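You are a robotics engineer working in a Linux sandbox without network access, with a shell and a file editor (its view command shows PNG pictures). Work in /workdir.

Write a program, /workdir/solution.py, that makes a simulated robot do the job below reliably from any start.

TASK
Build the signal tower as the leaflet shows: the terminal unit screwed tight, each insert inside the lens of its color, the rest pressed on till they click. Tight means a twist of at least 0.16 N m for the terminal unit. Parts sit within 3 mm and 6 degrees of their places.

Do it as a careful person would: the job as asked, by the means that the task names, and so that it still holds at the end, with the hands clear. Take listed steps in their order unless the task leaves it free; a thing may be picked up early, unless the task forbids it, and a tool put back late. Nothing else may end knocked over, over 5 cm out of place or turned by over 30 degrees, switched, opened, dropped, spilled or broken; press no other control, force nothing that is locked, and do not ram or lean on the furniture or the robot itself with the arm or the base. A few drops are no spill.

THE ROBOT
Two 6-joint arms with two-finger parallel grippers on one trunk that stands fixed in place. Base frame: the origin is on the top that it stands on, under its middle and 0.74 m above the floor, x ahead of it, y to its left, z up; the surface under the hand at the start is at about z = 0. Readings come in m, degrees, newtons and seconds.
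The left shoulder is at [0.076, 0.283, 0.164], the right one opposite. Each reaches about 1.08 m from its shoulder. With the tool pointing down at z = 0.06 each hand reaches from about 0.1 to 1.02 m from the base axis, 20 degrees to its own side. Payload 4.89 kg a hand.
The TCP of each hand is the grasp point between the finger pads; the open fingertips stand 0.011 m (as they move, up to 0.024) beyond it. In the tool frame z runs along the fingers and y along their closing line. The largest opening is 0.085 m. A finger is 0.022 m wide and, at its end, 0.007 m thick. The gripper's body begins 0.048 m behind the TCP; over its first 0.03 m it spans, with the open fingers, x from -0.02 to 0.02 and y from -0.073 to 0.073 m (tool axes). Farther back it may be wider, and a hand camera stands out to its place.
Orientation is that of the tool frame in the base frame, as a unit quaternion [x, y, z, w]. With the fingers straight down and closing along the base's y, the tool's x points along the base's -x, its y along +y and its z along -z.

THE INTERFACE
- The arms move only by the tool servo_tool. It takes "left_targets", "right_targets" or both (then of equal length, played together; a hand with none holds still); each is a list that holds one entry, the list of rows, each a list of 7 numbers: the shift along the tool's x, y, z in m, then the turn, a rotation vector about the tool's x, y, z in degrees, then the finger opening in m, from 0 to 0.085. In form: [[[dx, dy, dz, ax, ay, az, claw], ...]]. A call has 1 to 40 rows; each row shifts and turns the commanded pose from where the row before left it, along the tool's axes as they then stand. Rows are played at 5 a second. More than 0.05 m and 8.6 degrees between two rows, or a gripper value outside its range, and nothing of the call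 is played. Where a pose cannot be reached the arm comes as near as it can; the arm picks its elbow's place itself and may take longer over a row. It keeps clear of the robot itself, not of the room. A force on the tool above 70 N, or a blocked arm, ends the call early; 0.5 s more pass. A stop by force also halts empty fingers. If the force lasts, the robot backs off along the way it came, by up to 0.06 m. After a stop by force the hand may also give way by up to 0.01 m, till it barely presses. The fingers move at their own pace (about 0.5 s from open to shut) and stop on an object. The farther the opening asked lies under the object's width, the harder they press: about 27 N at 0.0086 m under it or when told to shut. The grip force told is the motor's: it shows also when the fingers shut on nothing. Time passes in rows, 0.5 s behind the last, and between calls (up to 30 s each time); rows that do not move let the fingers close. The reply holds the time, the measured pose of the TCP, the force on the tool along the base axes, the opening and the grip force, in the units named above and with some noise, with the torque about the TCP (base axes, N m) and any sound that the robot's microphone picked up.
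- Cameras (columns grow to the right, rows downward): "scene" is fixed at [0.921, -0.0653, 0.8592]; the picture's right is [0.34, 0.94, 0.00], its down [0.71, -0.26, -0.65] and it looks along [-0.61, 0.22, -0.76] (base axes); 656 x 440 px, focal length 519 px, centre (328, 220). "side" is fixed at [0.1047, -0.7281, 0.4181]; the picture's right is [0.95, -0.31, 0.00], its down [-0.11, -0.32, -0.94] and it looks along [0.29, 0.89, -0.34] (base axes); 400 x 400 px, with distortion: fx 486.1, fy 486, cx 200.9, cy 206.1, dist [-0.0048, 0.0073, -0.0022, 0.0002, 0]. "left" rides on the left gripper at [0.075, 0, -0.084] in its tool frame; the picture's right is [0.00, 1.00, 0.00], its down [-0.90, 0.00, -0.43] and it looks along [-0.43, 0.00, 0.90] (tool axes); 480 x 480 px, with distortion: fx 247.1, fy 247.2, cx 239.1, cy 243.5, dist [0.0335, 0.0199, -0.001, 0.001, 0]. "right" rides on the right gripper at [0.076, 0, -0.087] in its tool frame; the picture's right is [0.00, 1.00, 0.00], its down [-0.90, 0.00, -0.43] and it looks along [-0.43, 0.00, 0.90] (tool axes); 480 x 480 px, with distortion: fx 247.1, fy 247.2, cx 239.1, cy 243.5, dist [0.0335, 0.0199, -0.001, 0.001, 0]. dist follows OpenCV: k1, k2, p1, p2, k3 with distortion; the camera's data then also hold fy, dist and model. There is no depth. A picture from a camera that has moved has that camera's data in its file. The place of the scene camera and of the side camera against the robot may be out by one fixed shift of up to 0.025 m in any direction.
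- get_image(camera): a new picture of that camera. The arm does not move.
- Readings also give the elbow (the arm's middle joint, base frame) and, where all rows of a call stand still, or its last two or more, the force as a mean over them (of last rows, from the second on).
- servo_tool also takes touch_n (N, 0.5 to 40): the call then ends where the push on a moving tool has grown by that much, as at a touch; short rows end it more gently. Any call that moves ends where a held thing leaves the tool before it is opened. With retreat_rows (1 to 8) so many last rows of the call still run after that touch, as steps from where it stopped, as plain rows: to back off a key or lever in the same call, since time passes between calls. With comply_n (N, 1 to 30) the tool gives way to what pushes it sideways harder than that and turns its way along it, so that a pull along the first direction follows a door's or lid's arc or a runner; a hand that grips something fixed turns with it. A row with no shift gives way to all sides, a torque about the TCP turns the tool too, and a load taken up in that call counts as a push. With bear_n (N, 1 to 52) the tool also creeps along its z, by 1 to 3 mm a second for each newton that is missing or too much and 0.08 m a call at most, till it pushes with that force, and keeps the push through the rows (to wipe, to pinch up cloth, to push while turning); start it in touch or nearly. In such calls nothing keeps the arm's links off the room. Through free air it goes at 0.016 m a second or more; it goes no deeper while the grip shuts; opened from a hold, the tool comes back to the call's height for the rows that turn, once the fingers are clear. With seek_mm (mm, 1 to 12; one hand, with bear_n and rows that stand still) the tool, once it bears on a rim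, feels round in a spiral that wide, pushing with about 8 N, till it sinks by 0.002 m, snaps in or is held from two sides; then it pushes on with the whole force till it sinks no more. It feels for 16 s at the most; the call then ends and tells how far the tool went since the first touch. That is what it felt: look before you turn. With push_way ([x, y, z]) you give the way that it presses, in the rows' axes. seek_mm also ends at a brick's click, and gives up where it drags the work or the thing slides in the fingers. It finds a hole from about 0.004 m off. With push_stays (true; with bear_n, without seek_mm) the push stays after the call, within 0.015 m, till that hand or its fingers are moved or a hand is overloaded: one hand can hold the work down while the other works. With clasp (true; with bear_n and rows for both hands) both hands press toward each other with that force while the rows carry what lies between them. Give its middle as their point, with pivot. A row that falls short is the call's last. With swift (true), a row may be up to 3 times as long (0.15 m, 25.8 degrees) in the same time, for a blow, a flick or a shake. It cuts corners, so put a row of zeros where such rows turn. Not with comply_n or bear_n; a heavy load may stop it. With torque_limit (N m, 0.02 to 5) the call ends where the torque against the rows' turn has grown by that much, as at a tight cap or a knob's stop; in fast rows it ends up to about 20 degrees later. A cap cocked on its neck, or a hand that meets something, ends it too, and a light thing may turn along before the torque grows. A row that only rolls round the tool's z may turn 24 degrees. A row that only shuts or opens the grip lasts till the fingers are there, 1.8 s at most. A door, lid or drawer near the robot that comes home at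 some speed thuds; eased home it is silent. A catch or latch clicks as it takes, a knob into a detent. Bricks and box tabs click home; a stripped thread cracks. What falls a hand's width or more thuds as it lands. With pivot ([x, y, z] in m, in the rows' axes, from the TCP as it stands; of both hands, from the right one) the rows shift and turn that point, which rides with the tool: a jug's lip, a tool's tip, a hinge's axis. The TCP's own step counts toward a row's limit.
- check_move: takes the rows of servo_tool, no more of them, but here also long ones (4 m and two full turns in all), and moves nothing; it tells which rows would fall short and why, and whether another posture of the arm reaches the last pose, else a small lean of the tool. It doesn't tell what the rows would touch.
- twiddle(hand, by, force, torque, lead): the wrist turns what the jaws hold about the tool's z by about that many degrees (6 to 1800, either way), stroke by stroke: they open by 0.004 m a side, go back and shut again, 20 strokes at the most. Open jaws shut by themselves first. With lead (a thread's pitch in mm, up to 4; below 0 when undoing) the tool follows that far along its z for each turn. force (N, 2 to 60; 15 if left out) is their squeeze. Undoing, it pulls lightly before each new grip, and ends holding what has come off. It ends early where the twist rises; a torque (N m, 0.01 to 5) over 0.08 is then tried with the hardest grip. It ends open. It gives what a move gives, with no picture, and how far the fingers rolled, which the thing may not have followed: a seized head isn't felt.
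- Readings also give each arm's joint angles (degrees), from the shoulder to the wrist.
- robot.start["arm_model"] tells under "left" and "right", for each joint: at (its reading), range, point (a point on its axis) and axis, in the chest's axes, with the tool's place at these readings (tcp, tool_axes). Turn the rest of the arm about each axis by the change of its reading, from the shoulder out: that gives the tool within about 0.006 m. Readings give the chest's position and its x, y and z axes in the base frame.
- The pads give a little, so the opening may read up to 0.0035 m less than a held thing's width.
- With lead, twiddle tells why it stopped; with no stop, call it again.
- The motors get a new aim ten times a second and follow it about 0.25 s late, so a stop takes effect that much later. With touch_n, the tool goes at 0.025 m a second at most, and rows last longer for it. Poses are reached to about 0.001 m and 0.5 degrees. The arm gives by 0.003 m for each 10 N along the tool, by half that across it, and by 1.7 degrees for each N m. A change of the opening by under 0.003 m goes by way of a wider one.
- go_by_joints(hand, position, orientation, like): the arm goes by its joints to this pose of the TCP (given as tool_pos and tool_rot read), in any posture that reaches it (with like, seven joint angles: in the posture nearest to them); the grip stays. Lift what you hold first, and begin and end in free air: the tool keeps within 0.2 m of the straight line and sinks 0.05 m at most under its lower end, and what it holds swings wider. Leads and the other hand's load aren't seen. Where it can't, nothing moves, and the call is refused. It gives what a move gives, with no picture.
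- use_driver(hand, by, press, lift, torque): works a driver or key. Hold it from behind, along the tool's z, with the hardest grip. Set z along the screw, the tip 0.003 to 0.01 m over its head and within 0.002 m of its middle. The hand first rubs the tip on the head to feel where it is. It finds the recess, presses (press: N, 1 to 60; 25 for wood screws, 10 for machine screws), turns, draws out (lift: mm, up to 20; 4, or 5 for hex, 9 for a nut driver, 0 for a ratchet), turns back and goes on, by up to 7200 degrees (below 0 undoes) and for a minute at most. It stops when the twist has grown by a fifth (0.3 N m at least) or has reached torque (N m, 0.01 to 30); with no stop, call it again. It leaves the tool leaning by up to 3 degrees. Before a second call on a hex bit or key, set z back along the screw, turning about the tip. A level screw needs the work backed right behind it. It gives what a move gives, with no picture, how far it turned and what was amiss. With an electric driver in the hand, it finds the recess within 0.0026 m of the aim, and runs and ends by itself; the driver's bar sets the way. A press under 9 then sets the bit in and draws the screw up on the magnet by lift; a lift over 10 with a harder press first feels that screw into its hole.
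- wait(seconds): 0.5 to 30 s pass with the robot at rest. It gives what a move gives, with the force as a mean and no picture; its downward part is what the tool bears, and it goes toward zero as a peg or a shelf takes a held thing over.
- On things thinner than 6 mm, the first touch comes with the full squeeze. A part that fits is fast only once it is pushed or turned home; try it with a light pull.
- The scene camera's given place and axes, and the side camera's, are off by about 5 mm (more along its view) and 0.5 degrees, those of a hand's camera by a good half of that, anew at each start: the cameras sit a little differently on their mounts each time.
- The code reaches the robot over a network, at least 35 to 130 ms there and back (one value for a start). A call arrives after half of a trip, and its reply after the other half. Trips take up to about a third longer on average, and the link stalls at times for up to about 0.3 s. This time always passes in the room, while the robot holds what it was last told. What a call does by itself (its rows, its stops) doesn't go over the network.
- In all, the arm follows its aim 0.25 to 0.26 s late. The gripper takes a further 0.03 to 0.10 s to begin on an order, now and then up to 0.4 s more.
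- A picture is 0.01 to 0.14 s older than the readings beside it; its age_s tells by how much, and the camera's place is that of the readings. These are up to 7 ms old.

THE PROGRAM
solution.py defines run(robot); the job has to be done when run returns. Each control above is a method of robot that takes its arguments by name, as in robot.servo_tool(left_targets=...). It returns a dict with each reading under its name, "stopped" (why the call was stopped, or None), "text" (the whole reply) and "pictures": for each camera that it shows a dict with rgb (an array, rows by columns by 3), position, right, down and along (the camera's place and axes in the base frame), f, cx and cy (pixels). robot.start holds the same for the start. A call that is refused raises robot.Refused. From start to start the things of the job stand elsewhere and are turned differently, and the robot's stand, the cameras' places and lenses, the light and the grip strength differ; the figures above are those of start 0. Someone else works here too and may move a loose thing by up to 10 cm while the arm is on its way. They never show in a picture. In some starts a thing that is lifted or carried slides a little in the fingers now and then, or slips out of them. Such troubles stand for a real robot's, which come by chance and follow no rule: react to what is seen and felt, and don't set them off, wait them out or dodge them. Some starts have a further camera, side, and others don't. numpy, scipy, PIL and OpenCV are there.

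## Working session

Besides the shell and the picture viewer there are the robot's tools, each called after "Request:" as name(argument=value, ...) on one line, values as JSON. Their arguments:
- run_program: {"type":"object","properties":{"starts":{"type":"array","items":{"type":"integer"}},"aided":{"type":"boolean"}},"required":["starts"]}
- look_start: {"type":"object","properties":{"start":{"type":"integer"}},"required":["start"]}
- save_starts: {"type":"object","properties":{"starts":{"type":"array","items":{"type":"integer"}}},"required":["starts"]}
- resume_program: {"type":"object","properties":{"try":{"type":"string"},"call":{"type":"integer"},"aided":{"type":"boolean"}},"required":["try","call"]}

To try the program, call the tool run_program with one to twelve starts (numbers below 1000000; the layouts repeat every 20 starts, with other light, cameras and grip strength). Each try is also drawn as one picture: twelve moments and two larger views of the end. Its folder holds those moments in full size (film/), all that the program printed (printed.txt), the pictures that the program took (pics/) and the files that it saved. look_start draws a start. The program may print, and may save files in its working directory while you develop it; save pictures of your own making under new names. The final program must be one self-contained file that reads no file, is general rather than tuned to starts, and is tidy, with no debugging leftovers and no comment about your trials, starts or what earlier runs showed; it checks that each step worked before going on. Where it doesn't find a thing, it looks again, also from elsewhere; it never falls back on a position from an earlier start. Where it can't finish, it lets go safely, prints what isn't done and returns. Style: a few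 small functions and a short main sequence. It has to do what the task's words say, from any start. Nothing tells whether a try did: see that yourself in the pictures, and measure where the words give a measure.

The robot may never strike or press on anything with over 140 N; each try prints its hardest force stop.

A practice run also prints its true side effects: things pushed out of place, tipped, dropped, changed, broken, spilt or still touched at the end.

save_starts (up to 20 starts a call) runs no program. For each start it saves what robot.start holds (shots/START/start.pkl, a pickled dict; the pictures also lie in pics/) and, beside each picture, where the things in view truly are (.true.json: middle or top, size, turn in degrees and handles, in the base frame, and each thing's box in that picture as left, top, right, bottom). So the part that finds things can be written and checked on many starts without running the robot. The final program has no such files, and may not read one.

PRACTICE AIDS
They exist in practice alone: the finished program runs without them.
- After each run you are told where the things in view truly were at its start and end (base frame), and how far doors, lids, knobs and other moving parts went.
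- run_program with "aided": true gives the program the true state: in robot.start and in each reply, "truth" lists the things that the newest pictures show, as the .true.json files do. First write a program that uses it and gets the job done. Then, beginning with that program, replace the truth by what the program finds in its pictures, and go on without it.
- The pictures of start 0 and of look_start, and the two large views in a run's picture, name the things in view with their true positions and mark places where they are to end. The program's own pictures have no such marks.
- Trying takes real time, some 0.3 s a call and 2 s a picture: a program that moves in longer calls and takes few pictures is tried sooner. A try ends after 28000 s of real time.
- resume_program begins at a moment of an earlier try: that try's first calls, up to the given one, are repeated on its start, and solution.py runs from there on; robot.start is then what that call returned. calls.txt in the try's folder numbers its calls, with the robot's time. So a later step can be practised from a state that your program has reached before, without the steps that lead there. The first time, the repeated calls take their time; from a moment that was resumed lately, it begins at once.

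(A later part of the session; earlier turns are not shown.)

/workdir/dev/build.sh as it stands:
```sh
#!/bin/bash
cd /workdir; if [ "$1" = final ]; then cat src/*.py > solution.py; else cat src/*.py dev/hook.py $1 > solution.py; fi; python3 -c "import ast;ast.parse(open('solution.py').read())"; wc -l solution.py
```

```bash
cd /workdir && cat src/c_body.py src/d_bench.py src/e_arms.py
```

```text
# ---------------------------------------------------------------- the robot's body

SHOULDERS = {'left': np.array([0.06, 0.42, 0.164]), 'right': np.array([0.06, -0.42, 0.164])}
UPPER_ARM, FOREARM, WRIST_SIDE, WRIST_LINK, HAND = 0.425, 0.392, 0.134, 0.1, 0.242
DOWN = np.diag([-1.0, 1.0, -1.0])
UP = np.array([0.0, 0.0, 1.0])


def rod(start, end, radius, count):
    """Balls (x, y, z, radius) from one point to another."""
    centres = np.linspace(start, end, count, axis=-2)
    return np.concatenate([centres, np.full(centres.shape[:-1] + (1,), radius)], -1)


TRUNK = np.r_[rod([0, 0, 0.01], [0, 0, 0.09], 0.054, 4), rod([-0.02, 0, 0.13], [-0.07, 0, 0.73], 0.035, 18)]
FEET = {hand: rod(shoulder * [1, 1, 0], shoulder, 0.08, 4) for hand, shoulder in SHOULDERS.items()}


def fingertip(opening):
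    """How far the fingertips stand beyond the TCP."""
    return np.interp(opening, [0.02, 0.055, 0.07, 0.085], [0.024, 0.0205, 0.017, 0.011])


def hand_balls(opening):
    """Balls in the tool's frame that fill the pads (the first 20), the knuckles, the palm and the camera."""
    tip, y = fingertip(opening), opening / 2
    pads = [rod([x, s * (y + 0.003), tip - 0.005], [x, s * (y + 0.007), tip - 0.04], 0.0058, 5)
            for x in (-0.0055, 0.0055) for s in (-1, 1)]
    knuckles = [rod([0, s * (y + 0.011), tip - 0.055], [0, s * 0.046, -0.08], 0.021, 3) for s in (-1, 1)]
    return np.concatenate(pads + knuckles + [rod([0, 0, -0.085], [0, 0, -0.2], 0.04, 5),
                                             rod([-0.033, 0, -0.1], [0.081, 0, -0.1], 0.027, 3)])


def heading(hand, wrist):
    """The direction in degrees of the plane in which the arm bends."""
    x, y = (wrist - SHOULDERS[hand])[..., :2].T
    side = np.sign(SHOULDERS[hand][1])
    return np.degrees(np.arctan2(y, x) + side * np.arcsin(np.minimum(1, WRIST_SIDE / np.hypot(x, y))))


def body(hand, poses, balls):
    """The balls of the hand and the arm at each of these TCP poses, and whether the joints reach it."""
    shoulder, axes = SHOULDERS[hand], frame(poses) @ DOWN
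    wrist = poses[:, :3] - HAND * axes[:, :, 2]
    angle, side = heading(hand, wrist), np.sign(shoulder[1])
    across = np.c_[-sin(angle), cos(angle), 0 * angle]
    link = np.cross(axes[:, :, 2], across)
    bend = np.linalg.norm(link, axis=1)
    link /= bend[:, None] + 1e-9
    inward = -side * WRIST_SIDE * across
    end = wrist - WRIST_LINK * link - inward
    span = np.linalg.norm(end - shoulder, axis=1, keepdims=True)
    along, aim = (span ** 2 + UPPER_ARM ** 2 - FOREARM ** 2) / (2 * span), (end - shoulder) / span
    elbow = shoulder + along * aim + np.sqrt(np.maximum(0, UPPER_ARM ** 2 - along ** 2)) * np.cross(aim, across)
    reached = ((0.168 < span[:, 0]) & (span[:, 0] < 0.81) & (bend > 0.4) & (abs(angle) < 168)
               & (np.hypot(*(wrist - shoulder)[:, :2].T) > 0.17) & ((axes[:, :, 0] * link).sum(1) < cos(14)))
    tool = np.dstack([poses[:, None, :3] + balls[:, :3] @ axes.transpose(0, 2, 1), np.tile(balls[:, 3], (len(poses), 1))])
    links = [rod(end + inward, wrist, 0.062, 3), rod(end, end + inward, 0.08, 3), rod(elbow, end, 0.07, 7),
             rod(shoulder + inward, elbow + inward, 0.075, 6)]
    return np.concatenate([tool] + links, 1), reached


def distance(balls, blocks):
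    """From each ball to the nearest block. A block stands on the bench: (x, y, yaw, half x, half y, rounding, top)."""
    x, y, z, radius = np.moveaxis(balls, -1, 0)
    least = np.inf
    for at_x, at_y, yaw, half_x, half_y, rounding, top in blocks:
        u = np.maximum(0, abs((x - at_x) * cos(yaw) + (y - at_y) * sin(yaw)) - half_x)
        v = np.maximum(0, abs((y - at_y) * cos(yaw) - (x - at_x) * sin(yaw)) - half_y)
        least = np.minimum(least, np.maximum(0, np.sqrt(u * u + v * v) - rounding) ** 2 + np.maximum(0, z - top) ** 2)
    return np.sqrt(least) - radius


def clearance(hand, poses, balls, blocks):
    """The least distance of hand and arm from the blocks at each pose, and of all but the pads from the bench."""
    balls, reached = body(hand, poses, balls)
    gaps = np.minimum(distance(balls, blocks).min(1), (balls[:, 20:, 2] - balls[:, 20:, 3]).min(1) + 0.01)
    return np.where(reached, gaps, -1)


def sweep(hand, start, goal, per_row=1):
    """Poses from one pose to another that go round the arm's foot, spaced for the rows of a move."""
    ends = np.array([start, goal], float)
    facing = heading(hand, ends[:, :3] - HAND * (frame(ends) @ DOWN)[:, :, 2])
    x, y = (ends[:, :2] - SHOULDERS[hand][:2]).T
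    polar = np.c_[np.degrees(np.arctan2(y, x)), np.hypot(x, y), ends[:, 2], facing + wrap(ends[:, 3] - facing), ends[:, 4]]
    change = polar[1] - polar[0]
    length = np.linalg.norm([np.radians(change[0]) * polar[:, 1].max(), change[1], change[2]])
    rows = int(max(length / 0.04, np.hypot(change[3], change[4]) / 8)) + 1
    bearing, distance, *rest = np.linspace(*polar, rows * per_row + 1)[1:].T
    return np.column_stack([SHOULDERS[hand][:2] + np.c_[distance * cos(bearing), distance * sin(bearing)], *rest])


# ---------------------------------------------------------------- what is where

POST_TOP = 0.030


class Trouble(Exception):
    """A step did not work out."""


class Bench:
    """What is known of the things and of the mat that they lie on."""

    def __init__(self):
        self.parts, self.built = kit(), []
        self.leaflet, self.plate, self.stand = self.fixtures = fixtures()
        self.mat = None

    def known(self, but=()):
        return [thing for thing in (*self.fixtures, *self.parts) if thing.pose is not None and thing not in but]

    def loose(self):
        return [part for part in self.parts if part not in self.built]

    def seat(self, part):
        """The pose of a part in the finished tower."""
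        below = self.parts[:self.parts.index(part)]
        return part.resting(*self.plate.pose[:2], 0, 0, POST_TOP + sum(lower.rise for lower in below))

    def support(self, x, y):
        """The height of the surface at this spot."""
        for flat in self.known(but=[self.leaflet, *self.parts]):
            _, half_x, half_y, top = flat.steps[0]
            if (abs(([x, y, 0] - flat.pose[:3]) @ frame(flat.pose))[:2] < [half_x, half_y]).all():
                return top
        return 0.0

    def blocks(self, but=()):
        """The things and the back wall as obstacles; till the leaflet is found, it may stand anywhere ahead."""
        if self.leaflet.pose is None:
            return [(1, 0, 0, 0.65, 1, 0, self.leaflet.height)]
        return [(self.mat[1][0] + 1, 0, 0, 1, 2, 0, 2)] + [block for thing in self.known(but) for block in thing.blocks()]

    def measure_mat(self, views):
        patches, _ = ndimage.label(ndimage.binary_opening(filled(views, 0) < 0.5, iterations=2))
        cells = GRID[patches == np.bincount(patches[patches > 0]).argmax()][:, :2]
        self.mat = cells.min(0) + 0.005, cells.max(0) - 0.005

    def best_guess(self, wanted, spot, views):
        """Which of the wanted things explains a lump best, and at which pose."""
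        views = [view for view in views if view.sample(view.usable, np.array([[[*spot, 0.02]]])) > 0] or views
        views = sorted(views, key=lambda view: np.linalg.norm(view.place - [*spot, 0]))[:5]
        guesses = [(thing, thing.resting(*spot, *posture, self.support(*spot))) for thing in wanted for posture in thing.postures]
        guesses.sort(key=lambda guess: -score(*guess, views))
        guesses = guesses[:4] + [guess for guess in guesses[4:] if not guess[1][3:].any() and score(*guess, views) > 0]
        fitted = [(thing, fit(thing, pose, views, thing.freedom(pose))) for thing, pose in guesses]
        return max(fitted, key=lambda guess: score(*guess, views, sharp=1.0))

    def find(self, wanted, views, least=0.01):
        """Gives a pose to each of the wanted things that the views show; tells whether all are found."""
        wanted = list(wanted)
        while wanted:
            rest = [view.without(self.known(but=wanted), self.mat) for view in views]
            guesses = [self.best_guess(wanted, spot, rest) for spot in lumps(filled(rest, 0.012) > 0.6, least)]
            before = len(wanted)
            for thing, pose in sorted(guesses, key=lambda guess: -quality(*guess, rest)):
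                if thing in wanted and quality(thing, pose, rest) > 0.35:
                    thing.pose = pose
                    wanted.remove(thing)
            if len(wanted) == before:
                break
        return not wanted

    def update(self, views):
        """Forgets the loose parts that the views do not show where they were, and seeks the missing ones."""
        for part in self.loose():
            if part.pose is not None:
                rest = [view.without(self.known(but=[part]), self.mat) for view in views]
                if any(view.shows(part, part.pose) for view in rest):
                    pose = fit(part, part.pose, rest, part.freedom(part.pose))
                    if quality(part, pose, rest) < 0.25 or np.linalg.norm((pose - part.pose)[:3]) > 0.008:
                        part.pose = None
        return self.find([part for part in self.loose() if part.pose is None], views)


# ---------------------------------------------------------------- moving

OPEN, HOVER = 0.085, 0.075
OTHER = {'left': 'right', 'right': 'left'}


def raised(pose, by):
    return pose + [0, 0, by, 0, 0]


def level(pose, z):
    return raised(pose, z - pose[2])


def mirrored(hand, x, y, z, yaw, lean):
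    """A pose of the left hand, or its mirror image for the right one."""
    side = np.sign(SHOULDERS[hand][1])
    return np.array([x, side * y, z, side * yaw, lean])


class Arms:
    """The two arms: one works while the other is parked behind."""

    def __init__(self, robot, bench):
        self.robot, self.bench, self.reply = robot, bench, robot.start
        self.hand, self.opening = 'left', OPEN
        self.mounts = {hand: np.zeros(6) for hand in OTHER}
        self.held = self.offset = self.angle = None  # the held part, its middle in the tool's frame, its lean in there

    def reading(self, name, hand=None):
        return self.reply[f'{hand or self.hand}_{name}']

    def pose(self, hand=None):
        axes = Rotation.from_quat(self.reading('tool_rot', hand)).as_matrix() @ DOWN
        turns = np.arctan2([-axes[0, 1], axes[2, 0]], [axes[1, 1], axes[2, 2]])
        return np.r_[self.reading('tool_pos', hand), np.degrees(turns)]

    def balls(self, hand):
        return body(hand, self.pose(hand)[None], hand_balls(self.reading('width', hand)))[0][0]

    def blocks(self, hand, but=()):
        """Everything that this hand has to keep clear of, once it is the working one."""
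        other = OTHER[hand]
        idle = self.balls(other) if hand == self.hand else body(other, mirrored(other, *PARKED)[None], hand_balls(OPEN))[0][0]
        own = np.r_[TRUNK[::2], FEET[other][-1:], idle[29::2]]
        return self.bench.blocks(but=[self.held, *but]) + [(x, y, 0, 0, 0, radius, z + radius) for x, y, z, radius in own]

    def look(self):
        view = View(self.robot.get_image(camera=self.hand)['pictures'][self.hand], self.mounts[self.hand])
        view.hide_balls(np.concatenate([TRUNK, *FEET.values(), self.balls(OTHER[self.hand]), self.balls(self.hand)[20 * bool(self.held):]]))
        return view

    def rows(self, poses):
        """The rows that lead from the measured pose through these poses."""
        places = np.r_[[self.reading('tool_pos')], np.array(poses)[:, :3]]
        turns = Rotation.concatenate([Rotation.from_quat(self.reading('tool_rot')), Rotation.from_matrix(frame(np.array(poses)) @ DOWN)])
        shifts = turns[:-1].inv().apply(np.diff(places, axis=0))
        return np.c_[shifts, (turns[:-1].inv() * turns[1:]).as_rotvec(degrees=True), np.full(len(poses), self.opening)].tolist()

    def play(self, rows, **options):
        """Plays rows and tells whether something stopped them."""
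        self.reply = self.robot.servo_tool(**{self.hand + '_targets': [rows]}, **options)
        stopped = self.reply['stopped']
        if self.held and stopped and not options:
            self.reply = self.robot.wait(seconds=0.5)
        if self.held and not self.holds(self.held):
            part, part.pose, self.held = self.held, None, None
            raise Trouble(f'the {part.name} slipped out of the fingers')
        return bool(stopped)

    def holds(self, part):
        return abs(self.reading('width') - 2 * part.radius) < 0.005

    def follow(self, poses):
        for first in range(0, len(poses), 40):
            if self.play(self.rows(poses[first:first + 40])):
                raise Trouble(f'the {self.hand} arm was stopped: {self.reply["stopped"]}')
        if np.linalg.norm((self.pose() - poses[-1])[:3]) > 0.015:
            raise Trouble(f'the {self.hand} arm fell short')

    def straight(self, goal, step):
        change = goal - self.pose()
        change[3] = wrap(change[3])
        count = int(max(np.linalg.norm(change[:3]) / step, np.hypot(*change[3:]) / 6)) + 1
        return np.linspace(goal - change, goal, count + 1)[1:]

    def go(self, goal, step=0.025):
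        self.follow(self.straight(goal, step))

    def feel(self, goal, force, step=0.002):
        """Goes slowly toward a pose and tells whether it met something with this force on the way."""
        return self.play(self.rows(self.straight(goal, step))[:40], touch_n=force)

    def grip(self, opening):
        self.opening = opening
        self.play([[0, 0, 0, 0, 0, 0, opening]])

    def load(self):
        """The balls of the hand with what it holds."""
        if not self.held:
            return hand_balls(max(self.opening, self.reading('width')))
        return np.r_[hand_balls(2 * self.held.radius), [[*self.offset, np.hypot(self.held.radius, self.held.height / 2)]]]

    def ways(self, goal):
        """Lists of corners that may lead to a goal: first plain ones, then ones with a detour."""
        start = self.pose()
        direct = np.r_[[start], sweep(self.hand, start, goal, 10)]
        heights = np.arange(max(start[2], goal[2]), 0.52, 0.04)
        climbs = [level(direct[int(share * len(direct))], start[2]) for share in (0, 0.4, 0.7)]
        yield [[start, goal]] + [[start, at, level(at, z), level(goal, z), goal] for at in climbs for z in heights]
        draw = np.random.default_rng(0).uniform
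        detours = draw([0.1, -0.5, 0.12, -180, 0], [0.5, 0.5, 0.48, 180, 0], (150, 5))
        yield [[start, level(start, max(at[2], start[2])), at, level(goal, max(at[2], goal[2])), goal] for at in detours]

    def path(self, corners, per_row=1):
        legs = [sweep(self.hand, a, b, per_row) for a, b in zip(corners, corners[1:]) if abs(a - b).max() > 1e-4]
        return np.concatenate([np.r_[leg, leg[-1:]] for leg in legs] or [corners[-1:]])

    def travel(self, goal, then=()):
        """Goes to a pose by a short, clear way, if from there the arm also reaches the further poses."""
        balls, blocks = self.load(), self.blocks(self.hand)
        for ways in self.ways(goal):
            costs = []
            for corners in ways:
                poses = self.path(corners, 2)
                gaps = clearance(self.hand, poses, balls, blocks)
                height = poses[:, 2].sum() * (10 if self.held else 1)
                costs.append(len(poses) + height + 100 * (ramp(gaps, 0.025, 0) ** 2).sum() if gaps.min() > 0.001 else np.inf)
            for k in np.argsort(costs)[:min(3, np.isfinite(costs).sum())]:
                poses = self.path(ways[k])
                samples = poses[::-1][::len(poses) // 30 + 1][::-1]
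                if 'fall short' not in self.robot.check_move(**{self.hand + '_targets': [self.rows([*samples, *then])]})['text']:
                    self.follow(poses)
                    return True
        return False

    def use(self, hand):
        """Parks the other arm and makes this one the working one."""
        if hand != self.hand:
            self.opening = OPEN
            if not self.travel(mirrored(self.hand, *PARKED)):
                raise Trouble(f'the {self.hand} arm finds no way out of the way')
            self.hand = hand

    def take(self, part):
        """Notes how a part sits in the hand."""
        tool = self.pose()
        self.held, self.offset = part, (part.pose - tool)[:3] @ frame(tool) @ DOWN * [1, 0, 1]
        self.angle = wrap(lean_toward(part.pose, tool[3]) - tool[4])

    def held_pose(self):
        tool = self.pose()
        return tool + [*(frame(tool) @ DOWN @ self.offset), 0, self.angle]

    def carrying_to(self, pose):
        """The TCP's pose at which the held part has this pose."""
        tool = pose - [0, 0, 0, 0, self.angle]
        return tool - [*(frame(tool) @ DOWN @ self.offset), 0, 0]

    def release(self):
        part, part.pose, self.held = self.held, self.held_pose(), None
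        self.grip(min(OPEN, 2 * part.radius + 0.024))


PARKED = (-0.251, 0.638, 0.38, 145, 0)


def lean_toward(pose, yaw):
    """The lean of a thing as seen in the upright plane of this yaw."""
    axis = frame(pose)[:, 2]
    return np.degrees(np.arctan2(-axis[0] * cos(yaw) - axis[1] * sin(yaw), axis[2]))
```

```bash
cd /workdir && cat src/f_task.py; cat dev/mod.py dev/data.py tmp/t2.py
```

```text
# ---------------------------------------------------------------- looking round

SURVEY = [(0.36, 0.3, 0.42, 0, 12), (0.34, -0.02, 0.42, 0, 12), (0.25, -0.22, 0.38, -90, 0), (0.25, 0.05, 0.38, -90, 0)]
CAMERA, SIGHT = np.array([0.075, 0, -0.084]), np.array([-0.43, 0, 0.9])


def looking_at(spot, yaw, lean, distance):
    pose = np.array([0, 0, 0, yaw, lean])
    return pose + [*(spot - frame(pose) @ DOWN @ (CAMERA + distance * SIGHT)), 0, 0]


def look_from(arms, poses):
    """The views from those of these poses that the working arm can get to."""
    arms.opening = OPEN
    clear = clearance(arms.hand, np.array(poses), arms.load(), arms.blocks(arms.hand)) > 0.01
    return [arms.look() for pose in itertools.compress(poses, clear) if arms.travel(pose)]


def look_round(arms, spot, sights):
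    """Views of a spot from several sides; sights: (yaw against the arm's heading, lean, distance)."""
    facing = heading(arms.hand, spot)
    return look_from(arms, [looking_at(spot, facing + yaw, lean, distance) for yaw, lean, distance in sights])


def survey(arms):
    return look_from(arms, [mirrored(arms.hand, *pose) for pose in SURVEY])


def screw_sightings(plate, view):
    """The screws of the base plate that a view shows: their places on the plate and their pixels."""
    screw = Thing('screw', turned((0, 5.4, DARK), (1.4, 4.5, DARK)))
    pose = fit(plate, plate.pose, [view], plate.freedom(plate.pose))
    for place in SCREWS / 1000:
        guess = level(pose, 0) + [*(frame(pose) @ place), 0, 0]
        seen = fit_finely(screw, guess, [view], np.multiply(SLIDE, 0.5))
        if view.shows(screw, seen) and quality(screw, seen, [view]) > 0.2 and abs(seen - guess).max() < 0.005:
            yield view, place, view.project(seen[:3])


def calibrate(arms, views):
    """Finds how the working hand's camera sits on its mount, and with it the very middle of the base plate."""
    plate = arms.bench.plate
    sights = [(-150, 0, 0.24), (-90, 20, 0.25), (-30, 0, 0.22), (30, 25, 0.26), (90, 0, 0.22), (150, 15, 0.25)]
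    views = views + look_round(arms, level(plate.pose, 0.02)[:3], sights)
    sightings = [sighting for view in views if view.shows(plate, plate.pose) for sighting in screw_sightings(plate, view)]
    if len(sightings) < 10:
        raise Trouble('the screws of the base plate are not seen well enough')

    def misses(x):
        for view in views:
            view.remount(x[:6])
        axes = frame(np.array([0, 0, 0, x[8], 0]))
        return np.r_[np.ravel([view.project(axes @ place + [*x[6:8], 0]) - pixel for view, place, pixel in sightings]), 30 * x[:6]]

    best = optimize.least_squares(misses, np.r_[np.zeros(6), plate.pose[[0, 1, 3]]], loss='soft_l1', f_scale=0.3, x_scale='jac')
    misses(best.x)
    arms.mounts[arms.hand], plate.pose[[0, 1, 3]] = best.x[:6], best.x[6:]
    return views


def explore(arms):
    """Finds everything on the bench, and calibrates both hand cameras."""
    bench = arms.bench
    for arms.hand in ('left', 'right'):
        arms.go(level(arms.pose(), 0.4))
        if not arms.travel(mirrored(arms.hand, 0.36, 0.3, 0.4, 0, 0)):
            raise Trouble(f'the {arms.hand} arm finds no way back from where it starts')
    views = []
    for hand in ('left', 'right'):
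        arms.use(hand)
        seen = survey(arms)
        if not views:
            bench.measure_mat(seen)
            if not (bench.find([bench.leaflet], seen, 0.14) and bench.find([bench.plate], seen, 0.07)):
                raise Trouble('the base plate and the leaflet are not both in sight')
        views += calibrate(arms, seen)
    bench.find([bench.stand], views, 0.035)
    bench.find(bench.parts, views)


def search(arms, near):
    """Looks for the missing parts: first round this spot, then all over the bench with either hand."""
    bench, views = arms.bench, []
    spot = np.array([*near[:2], 0.0])
    for stage in range(4):
        if stage == 2:
            arms.use(OTHER[arms.hand])
        views += survey(arms) if stage in (1, 2) else look_round(arms, spot, [(-100, 0, 0.42), (0, 0, 0.42), (100, 0, 0.42)])
        if views and bench.update(views):
            return
    raise Trouble('not found: ' + ', '.join(part.name for part in bench.loose() if part.pose is None))


# ---------------------------------------------------------------- taking and setting down

def grasp_pose(part, yaw, lean):
    """The TCP's pose at which the pads take a part deeply, yet keep off its foot and off the bench."""
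    pose = np.array([0, 0, 0, yaw, lean], float)
    axis, fingers = frame(part.pose)[:, 2], -frame(pose)[:, 2]
    across = fingers - (fingers @ axis) * axis
    depth = part.height / 2 - part.low - 0.011 * np.linalg.norm(across)
    tips = part.pose[:3] + np.sign(fingers @ axis - 1e-3) * depth * axis + 0.007 * across
    floor = part.pose[2] - part.resting(*part.pose[[0, 1, 3, 4]], 0)[2]
    tips[2] = max(tips[2], floor + 0.003 + 0.011 * abs(sin(lean)))
    return pose + [*(tips - fingertip(2 * part.radius) * fingers), 0, 0]


def column_gaps(hand, poses, balls, blocks):
    """The clearance of the way straight down to each of these poses."""
    column = np.concatenate([raised(poses, by) for by in np.linspace(0, HOVER, 4)])
    return clearance(hand, column, balls, blocks).reshape(4, -1).min(0)


def grasps(arms, part, extra=()):
    """The clear grasps of a part as (cost, hand, pose), the best first."""
    if abs(sin(part.pose[4])) < 0.1:
        attitudes = itertools.product(range(0, 360, 15), (0, -15, 15, -30, 30))
    else:
        attitudes = itertools.product((part.pose[3], part.pose[3] + 180), np.arange(-60, 46, 7.5))
    poses = np.array([grasp_pose(part, yaw, lean) for yaw, lean in attitudes])
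    angles = np.array([abs(wrap(lean_toward(part.pose, pose[3]) - pose[4])) for pose in poses])
    found = []
    for hand in OTHER:
        gaps = column_gaps(hand, poses, hand_balls(min(OPEN, 2 * part.radius + 0.024)), arms.blocks(hand, [part]) + list(extra))
        twist = abs(wrap(poses[:, 3] - heading(hand, part.pose[:3])))
        costs = (3 * ramp(gaps, 0.025, 0) ** 2 + (angles + abs(poses[:, 4])) / 30 + 5 * (angles > 61)
                 + twist / 300 + 0.6 * (hand != arms.hand))
        found += [(cost, hand, pose) for cost, gap, pose in zip(costs, gaps, poses) if gap > 0.003]
    return sorted(found, key=lambda grasp: grasp[0])


def hover_over(arms, part):
    """Brings an open hand over a part and returns the grasp that it is lined up for."""
    for _, hand, pose in grasps(arms, part)[:24:2]:
        arms.use(hand)
        arms.opening = OPEN
        if arms.travel(raised(pose, HOVER), then=[pose]):
            return pose
    raise Trouble(f'no hand gets at the {part.name}')


def pick(arms, part):
    """Takes a part and lifts it, after a close look at where it is now."""
    bench = arms.bench
    for _ in range(4):
        grasp, was = hover_over(arms, part), part.pose
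        view = arms.look()
        if not bench.update([view]):
            search(arms, was)
        elif part.pose is was:
            break
    else:
        raise Trouble(f'the {part.name} is never where it was seen')
    part.pose = fit_finely(part, was, [view.without(bench.known(but=[part]), bench.mat)], part.freedom(was))
    grasp = grasp_pose(part, grasp[3] + (part.pose - was)[3], grasp[4])
    arms.grip(min(OPEN, 2 * part.radius + 0.024))
    arms.go(raised(grasp, max(0.015, min(HOVER, 0.06 - part.low))))
    if arms.feel(grasp, 5, step=0.005) and arms.pose()[2] > grasp[2] + 0.003:
        raise Trouble(f'the fingers met something beside the {part.name}')
    arms.go(grasp)
    arms.grip(0.0)
    if not arms.holds(part):
        raise Trouble(f'the fingers missed the {part.name}')
    arms.take(part)
    arms.go(raised(grasp, HOVER))


def check_hold(arms):
    """Looks how the held part sits in the hand by now; returns the view."""
    part, view, expected = arms.held, arms.look(), arms.held_pose()
    axes = frame(arms.pose()) @ DOWN
    steps = [[*(0.004 * axes @ way), 0, 0] for way in ([0.75, 0, 0.65], [-1.3, 0, 1.5])] + [TIP]
    part.pose = fit_finely(part, expected, [view], steps)
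    change = part.pose - expected
    if np.linalg.norm(change[:3]) > 0.003 or abs(change[4]) > 4:
        arms.take(part)
    return view


def carry(arms, targets, ahead=0.0):
    """Carries the held part over the best of these poses, looks at it there, and returns that pose."""
    poses = np.array([arms.carrying_to(target) for target in targets])
    gaps = column_gaps(arms.hand, poses, hand_balls(min(OPEN, 2 * arms.held.radius + 0.024)), arms.blocks(arms.hand, arms.bench.built))
    turn = abs(wrap(poses[:, 3] - heading(arms.hand, poses[:, :3])) - wrap(arms.pose()[3] - heading(arms.hand, arms.pose()[:3])))
    costs = 3 * ramp(gaps, 0.04, 0) ** 2 + turn / 200 + np.linalg.norm((poses - arms.pose())[:, :2], axis=1)
    for k in [k for k in np.argsort(costs) if gaps[k] > 0.003][:12]:
        over = raised(poses[k], HOVER)
        if arms.travel(over + [ahead * cos(over[3]), ahead * sin(over[3]), 0, 0, 0], then=[over, poses[k]]):
            return targets[k]
    raise Trouble(f'no way is clear for the {arms.held.name}')


def set_down(arms):
    """Sets the held part on a free spot that is easy to get at: upright if the hand can lean that far."""
    part, bench = arms.held, arms.bench
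    lean = 0 if abs(arms.angle) < 50 else 90 * np.sign(arms.angle)
    spots = GRID[50:175:6, 125:325:6].reshape(-1, 3)
    others = bench.blocks(but=[part]) + [(*bench.plate.pose[:2], 0, 0, 0, 0.09, 0.25)]
    room = distance(np.c_[spots, 0 * spots[:, 0]], others + arms.blocks(arms.hand))
    spots = spots[np.argsort(np.linalg.norm(spots - arms.pose()[:3], axis=1) / 6 - np.minimum(room, 0.1))[:12]]
    target = carry(arms, [part.resting(x, y, yaw, lean, 0) for x, y, _ in spots for yaw in range(0, 360, 30)])
    check_hold(arms)
    arms.go(raised(arms.carrying_to(target), 0.02))
    arms.feel(raised(arms.carrying_to(target), -0.008), 3)
    arms.release()
    part.pose = part.resting(*part.pose[:2], target[3], lean, 0)
    arms.go(raised(arms.pose(), HOVER))


def make_room(arms, part):
    """Moves the parts away that would be in the way of this one, or out of reach once it is on the tower."""
    bench = arms.bench
    seat = bench.seat(part)
    tower = [(*seat[:2], 0, 0, 0, 0.027, seat[2] + part.height / 2)]
    for other in bench.loose():
        if other is not part:
            options = grasps(arms, other, tower)
            if np.linalg.norm((other.pose - seat)[:2]) < 0.035 + other.radius or not options:
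                pick(arms, other)
                set_down(arms)


# ---------------------------------------------------------------- building

def put_on(arms, part):
    """Fetches a part and brings it down on the tower till it bears."""
    bench = arms.bench
    pick(arms, part)
    while abs(arms.angle) > 62:
        set_down(arms)
        pick(arms, part)
    target = carry(arms, [bench.seat(part) + [0, 0, 0, yaw, 0] for yaw in range(0, 360, 15)], ahead=0.04)
    check_hold(arms)
    pose = arms.carrying_to(target)
    arms.go(raised(pose, HOVER))
    arms.go(raised(pose, 0.035))
    arms.go(raised(pose, 0.018), step=0.006)
    arms.feel(raised(pose, -0.006), 17 if part.rise and bench.built else 3.5)
    if arms.pose()[2] - pose[2] > (0.010 if not bench.built else 0.003):
        arms.go(raised(arms.pose(), HOVER))
        raise Trouble(f'the {part.name} does not go into its place')
    arms.release()


def top_height(arms, part, force):
    """Presses on the top of a part on the tower with shut fingers; returns how far it stands over its seat."""
    seat = arms.bench.seat(part)
    home = np.array([*seat[:2], seat[2] + part.height / 2 + fingertip(0), arms.pose()[3], 0])
    arms.go(raised(arms.pose(), 0.05))
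    arms.opening = 0.0
    arms.go(raised(home, 0.02))
    arms.feel(raised(home, -0.012), force)
    over = arms.pose()[2] - home[2]
    arms.go(raised(home, 0.03))
    return over


def screw_tight(arms, part):
    """Turns the terminal unit down its thread till it is tight."""
    part.pose = raised(arms.bench.seat(part), 0.006)
    arms.go(grasp_pose(part, arms.pose()[3], 0))
    for _ in range(5):
        arms.reply = arms.robot.twiddle(hand=arms.hand, by=540, force=15, torque=0.25, lead=2.0)
        if 'torque asked' in (arms.reply['stopped'] or ''):
            break
    arms.grip(OPEN)


def build(arms, part):
    """Does one step of the leaflet, and tries again after a new look if it goes wrong."""
    bench = arms.bench
    for _ in range(6):
        try:
            if any(loose.pose is None for loose in bench.loose()):
                search(arms, arms.pose())
            make_room(arms, part)
            put_on(arms, part)
            if not bench.built:
                screw_tight(arms, part)
            if part.rise:
                if abs(top_height(arms, part, 15)) > 0.002:
                    part.pose = None
                    raise Trouble(f'the {part.name} is not home')
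            else:
                arms.go(raised(arms.pose(), HOVER))
            part.pose = bench.seat(part)
            bench.built.append(part)
            return
        except Trouble as trouble:
            print(f'{trouble}; trying again')
            let_go(arms)
    raise Trouble(f'the {part.name} is not fitted')


def let_go(arms):
    """Leaves the working hand empty, open and lifted."""
    if arms.held:
        set_down(arms)
    else:
        arms.grip(OPEN)
        arms.go(raised(arms.pose(), 0.06))


def run(robot):
    bench = Bench()
    arms = Arms(robot, bench)
    try:
        explore(arms)
        for part in bench.parts:
            build(arms, part)
        print('The signal tower is built.')
    except Trouble as trouble:
        print(f'Stopped: {trouble}. Not fitted: {", ".join(part.name for part in bench.loose())}.')
    arms.opening = OPEN
    arms.travel(mirrored(arms.hand, 0.3, 0.35, 0.42, 0, 0))
import glob
exec(''.join(open(f).read() for f in sorted(glob.glob('/workdir/src/*.py'))), globals())
PAL=np.array([[0,0,0],[40,40,40],[170,170,170],[110,110,110],[255,255,255],[255,0,0],[255,170,0],[0,200,0],[255,0,255]],float)
def classimg(v):
    e=(v.evidence.astype(float)+100)/200
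    im=(1-e[...,ANY,None])*np.array([60,110,200.])+sum(e[...,k,None]*PAL[k] for k in (DARK,LIGHT,RED,AMBER,GREEN))+e[...,WHITE,None]*85
    im[~v.usable]*=0.5
    return np.clip(im,0,255).astype(np.uint8)
def overlay(v,things,img=None,scale=1,col=(255,255,0)):
    im=cv2.resize((v.rgb if img is None else img),None,fx=scale,fy=scale,interpolation=cv2.INTER_CUBIC)
    for t,p in things:
        if p is None: continue
        px=(v.project(t.corners@frame(p).T+p[:3])+0.5)*scale-0.5
        for q in px:
            cv2.polylines(im,[cv2.convexHull(np.round(q*16).astype(np.int32))],True,col,1,cv2.LINE_AA,4)
    return im
def sheet(ims,cols,out):
    H=max(i.shape[0] for i in ims); W=max(i.shape[1] for i in ims)
    ims=[cv2.copyMakeBorder(i,0,H-i.shape[0],0,W-i.shape[1],0) for i in ims]
    while len(ims)%cols: ims.append(np.zeros_like(ims[0]))
    cv2.imwrite(out,np.vstack([np.hstack(ims[k:k+cols]) for k in range(0,len(ims),cols)])[:,:,::-1])
def pose_of(r,h):
    R=Rotation.from_quat(r[h+'_tool_rot']).as_matrix()@DOWN
    yaw=np.degrees(np.arctan2(-R[0,1],R[1,1])); lean=np.degrees(np.arctan2(R[2,0],R[2,2]))
    return np.r_[r[h+'_tool_pos'],yaw,lean]
def view_of(e,mount=np.zeros(6)):
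    v=View(e['pic'],mount)
    v.hide_balls(np.concatenate([TRUNK,*FEET.values()]+[body(h,pose_of(e['read'],h)[None],hand_balls(e['read'][h+'_width']))[0][0] for h in SHOULDERS]))
    return v
import pickle, glob, numpy as np, re, json
def survey(s):
    f=glob.glob(f'/workdir/runs/01[23]_start{s}/log.pkl')[0]
    log=pickle.load(open(f,'rb')); T={}
    for g in glob.glob(f'/workdir/shots/{s}/pics/*.true.json'):
        j=json.load(open(g)); j=j if isinstance(j,list) else j.get('things',j)
        for t in j: T[(t['name'],*np.round(t['centre'][:2],2))]=t
    for e in log:
        for t in e['truth']: T[(t['name'],*np.round(t['centre'][:2],2))]=t
    return log, list(T.values())
import sys; sys.path.insert(0,'dev')
from mod import *; from data import *
import time
NAME={'insert':'led insert','lens':'lens module','unit':'terminal unit','buzzer':'buzzer','cap':'top cap','leaflet':'leaflet','stand':'lamp stand'}
for s in map(int,sys.argv[1:]):
    log,T=survey(s); vs=[view_of(e) for e in log]; b=Bench(); t0=time.time()
    b.measure_mat(vs[:5]); b.find([b.leaflet],vs[:5],0.14); t1=time.time(); b.find([b.plate],vs[:5],0.07); b.find([b.stand],vs[:5],0.035); t2=time.time(); b.find(b.parts,vs); t3=time.time()
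    print(s,'edges',np.round(b.mat,3).tolist(),'time %.1f %.1f %.1f'%(t1-t0,t2-t1,t3-t2), 'plate',np.round(b.plate.pose,3))
    out=[]
    for th in (*b.fixtures,*b.parts):
        n=NAME.get(th.name.split()[-1])
        if th.pose is None: out.append(th.name+' MISSING'); continue
        if n is None: continue
        t=min((t for t in T if t['name']==n),key=lambda t:np.linalg.norm(t['centre']-th.pose[:3]))
        e=np.round((th.pose[:3]-t['centre'])*1000).astype(int).tolist()
        out.append(f"{th.name[:3]}{th.name.split()[-1][:1]} {e} q{quality(th,th.pose,vs):.2f}"+(f" yaw {th.pose[3]-90-t['yaw']:.0f}" if th in b.fixtures else '')+(f" LEAN {th.pose[3:].round()}" if th.pose[4] else ''))
    print('   ','; '.join(out))
```

```bash
cd /workdir && dev/build.sh
```

```text
1036 solution.py
```

Request:
run_program(starts=[0,3], aided=true)

```text
start 0: the program ran to its end; ended at 466 s after 280 calls; force stops 0; side effects: none; picture: runs/014_start0/film.png
truly, at the start (base frame, m): led insert middle [0.435, 0.139, 0.016], turned 86.0 degrees; led insert middle [0.392, 0.283, 0.016], turned -23.0 degrees; led insert middle [0.345, 0.268, 0.016], turned -13.0 degrees; terminal unit middle [0.137, 0.122, 0.022], turned -35.0 degrees; lens module middle [0.434, -0.265, 0.026], turned -169.0 degrees; lens module middle [0.338, -0.165, 0.026], turned 75.0 degrees; lens module middle [0.412, 0.212, 0.026], turned 38.0 degrees; buzzer middle [0.265, 0.322, 0.019], turned -108.0 degrees; top cap middle [0.323, 0.027, 0.01], turned -7.0 degrees; leaflet middle [0.569, 0.498, 0.133], turned -78.0 degrees; lamp stand middle [0.38, 0.44, 0.006], turned -90.0 degrees
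truly, at the end (base frame, m): led insert middle [0.31, 0.15, 0.082], turned 87.0 degrees; led insert middle [0.195, -0.019, 0.016], turned -22.0 degrees; led insert middle [0.345, 0.268, 0.016], turned -13.0 degrees; terminal unit middle [0.31, 0.15, 0.052], turned -18.0 degrees; lens module middle [0.31, 0.15, 0.092], turned -124.0 degrees; lens module middle [0.338, -0.165, 0.026], turned 75.0 degrees; lens module middle [0.412, 0.212, 0.026], turned 38.0 degrees; buzzer middle [0.265, 0.322, 0.019], turned -108.0 degrees; top cap middle [0.323, 0.027, 0.01], turned -7.0 degrees
e, as far along as "]
[230 t=403] hover amber insert right
[232 t=405]   hover -> right [ 0.1959 -0.0161  0.034  60.      0.    ]
[233 t=405]   fine amber insert [193.9, -18.7, 15.5] err [-0.1, 0.3, -0.5] moved [-2.1, -2.6, 0.0, 0.0, 0.0] q 0.72
[236 t=410] servo_tool {'touch_n': 5} [193.6, -17.9, 34.1] F [-0.4, 0.3, -0.4] w 0.0437 []
[242 t=416]   fine amber insert [328.9, 184.7, 197.4] yaw 60 lean 11.6 err [-0.1, 0.7, -2.6] true tilt 1 moved [0.5, 0.9, -2.0, 0.0, 11.7] q 0.94
[246 t=422] servo_tool {'touch_n': 3.5} [311.0, 152.2, 149.6] F [0.5, 1.0, 0.5] w 0.0188 ["stopped in row 10 (right hand): the force on the tool changed by as much as was asked; the commanded pose now lies on the row's line, as far along as "]
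the amber insert does not go into its place; trying again
[247 t=423] SETDOWN right
[250 t=426]   fine amber insert [194.7, -15.3, 91.6] yaw 60 lean 0.6 err [-0.3, -0.3, -1.4] true tilt 12 moved [-0.3, -0.5, 1.0, 0.0, 0.6] q 0.94
[252 t=430] servo_tool {'touch_n': 3} [198.7, -13.6, 34.6] F [0.1, 1.1, -0.4] w 0.0188 ["stopped in row 13 (right hand): the force on the tool changed by as much as was asked; the commanded pose now lies on the row's line, as far along as "]
[254 t=432] hover amber insert right
[256 t=435]   hover -> right [ 0.1974 -0.0158  0.034  60.      0.    ]
[257 t=435]   fine amber insert [194.8, -18.7, 15.5] err [-0.2, 0.3, -0.5] moved [-2.6, -2.9, 0.0, 0.0, 0.0] q 0.71
[260 t=440] servo_tool {'touch_n': 5} [195.3, -18.3, 35.6] F [0.9, -0.5, 0.4] w 0.0431 []
[266 t=446]   fine amber insert [330.6, 183.5, 199.6] yaw 60 lean 12.8 err [-0.4, -0.5, -1.4] true tilt 1 moved [0.0, 0.1, -1.2, 0.0, 12.6] q 0.94
[270 t=452] servo_tool {'touch_n': 3.5} [312.4, 153.8, 147.7] F [-0.4, 1.2, 0.4] w 0.019 ["stopped in row 10 (right hand): the force on the tool changed by as much as was asked; the commanded pose now lies on the row's line, as far along as "]
the amber insert does not go into its place; trying again
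[271 t=454] SETDOWN right
[274 t=456]   fine amber insert [195.4, -16.8, 93.9] yaw 60 lean 4.2 err [-0.6, -1.8, 2.9] true tilt 13 moved [-0.6, -1.0, 3.8, 0.0, 4.0] q 0.92
[276 t=460] servo_tool {'touch_n': 3} [199.3, -10.4, 34.0] F [0.2, 0.0, 1.1] w 0.019 ["stopped in row 11 (right hand): the force on the tool changed by as much as was asked; the commanded pose now lies on the row's line, as far along as "]
Stopped: the amber insert is not fitted. Not fitted: amber insert, amber lens, red insert, red lens, buzzer, top cap.
cpu 52.2

start 3: the program ran to its end; ended at 139 s after 85 calls; force stops 0; side effects: none; picture: runs/014_start3/film.png
truly, at the start (base frame, m): led insert middle [0.324, 0.145, 0.016], turned -176.0 degrees; led insert middle [0.226, -0.024, 0.016], turned 20.0 degrees; led insert middle [0.435, -0.024, 0.016], turned 9.0 degrees; terminal unit middle [0.352, -0.152, 0.022], turned -8.0 degrees; lens module middle [0.476, -0.188, 0.026], turned 46.0 degrees; lens module middle [0.439, -0.395, 0.026], turned -172.0 degrees; lens module middle [0.364, 0.076, 0.026], turned 2.0 degrees; buzzer middle [0.181, 0.233, 0.019], turned 32.0 degrees; top cap middle [0.074, -0.194, 0.01], turned -178.0 degrees; leaflet middle [0.609, 0.286, 0.133], turned -92.0 degrees; lamp stand middle [0.38, 0.24, 0.006], turned -90.0 degrees
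truly, at the end (base frame, m): led insert middle [0.324, 0.145, 0.016], turned -176.0 degrees; led insert middle [0.226, -0.024, 0.016], turned 20.0 degrees; led insert middle [0.435, -0.024, 0.016], turned 9.0 degrees; terminal unit middle [0.352, -0.152, 0.022], turned -8.0 degrees; lens module middle [0.476, -0.188, 0.026], turned 46.0 degrees; lens module middle [0.439, -0.395, 0.026], turned -172.0 degrees; lens module middle [0.364, 0.076, 0.026], turned 2.0 degrees; buzzer middle [0.181, 0.233, 0.019], turned 32.0 degrees; top cap middle [0.074, -0.194, 0.01], turned -178.0 degrees
[ 20 t=24]   find leaflet [604.7, 281.8, 132.5]
[ 20 t=24]   find base plate [305.1, -48.8, 22.0]
[ 38 t=44] CAL left 10 [1.6 5.  1.9] [0.22 0.32 0.26] [309.93 -49.72  22.     0.     0.  ]
[ 71 t=96] CAL right 10 [-1.3 -2.8 11. ] [ 0.4  -0.21  0.15] [310.08 -50.3   22.    -0.09   0.  ]
[ 71 t=96]   find lamp stand [379.9, 240.4, 6.0] err [-0.1, 0.4, 0.0]
[ 71 t=96]   find terminal unit [352.0, -150.8, 21.5] err [-0.0, 1.2, -0.5]
[ 71 t=96]   find green insert [323.9, 142.9, 15.5] err [-0.1, -2.1, -0.5]
[ 71 t=96]   find green lens [475.0, -187.3, 25.5] err [-1.0, 0.7, -0.5]
[ 71 t=96]   find amber insert [422.3, -388.5, 9.5] yaw 248 lean 90.0 err [-12.7, -364.5, -6.5]
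[ 71 t=96]   find amber lens [439.2, -394.6, 25.5] err [0.2, 0.4, -0.5]
[ 71 t=96]   find red insert [433.1, -24.9, 15.5] err [-1.9, -0.9, -0.5]
[ 71 t=96]   find red lens [363.6, 74.4, 25.5] err [-0.4, -1.6, -0.5]
[ 71 t=96]   find buzzer [181.6, 232.1, 18.5] err [0.6, -0.9, -0.5]
[ 71 t=96]   find top cap [75.5, -194.3, 10.0] err [1.5, -0.3, 0.0]
[ 71 t=96] === BUILD terminal unit right
[ 71 t=96] hover amber insert right
no hand gets at the amber insert; trying again
[ 73 t=122] hover amber insert right
no hand gets at the amber insert; trying again
[ 75 t=125] hover amber insert right
no hand gets at the amber insert; trying again
[ 77 t=127] hover amber insert right
no hand gets at the amber insert; trying again
[ 79 t=129] hover amber insert right
no hand gets at the amber insert; trying again
[ 81 t=131] hover amber insert right
no hand gets at the amber insert; trying again
Stopped: the terminal unit is not fitted. Not fitted: terminal unit, green insert, green lens, amber insert, amber lens, red insert, red lens, buzzer, top cap.
cpu 35.9
```

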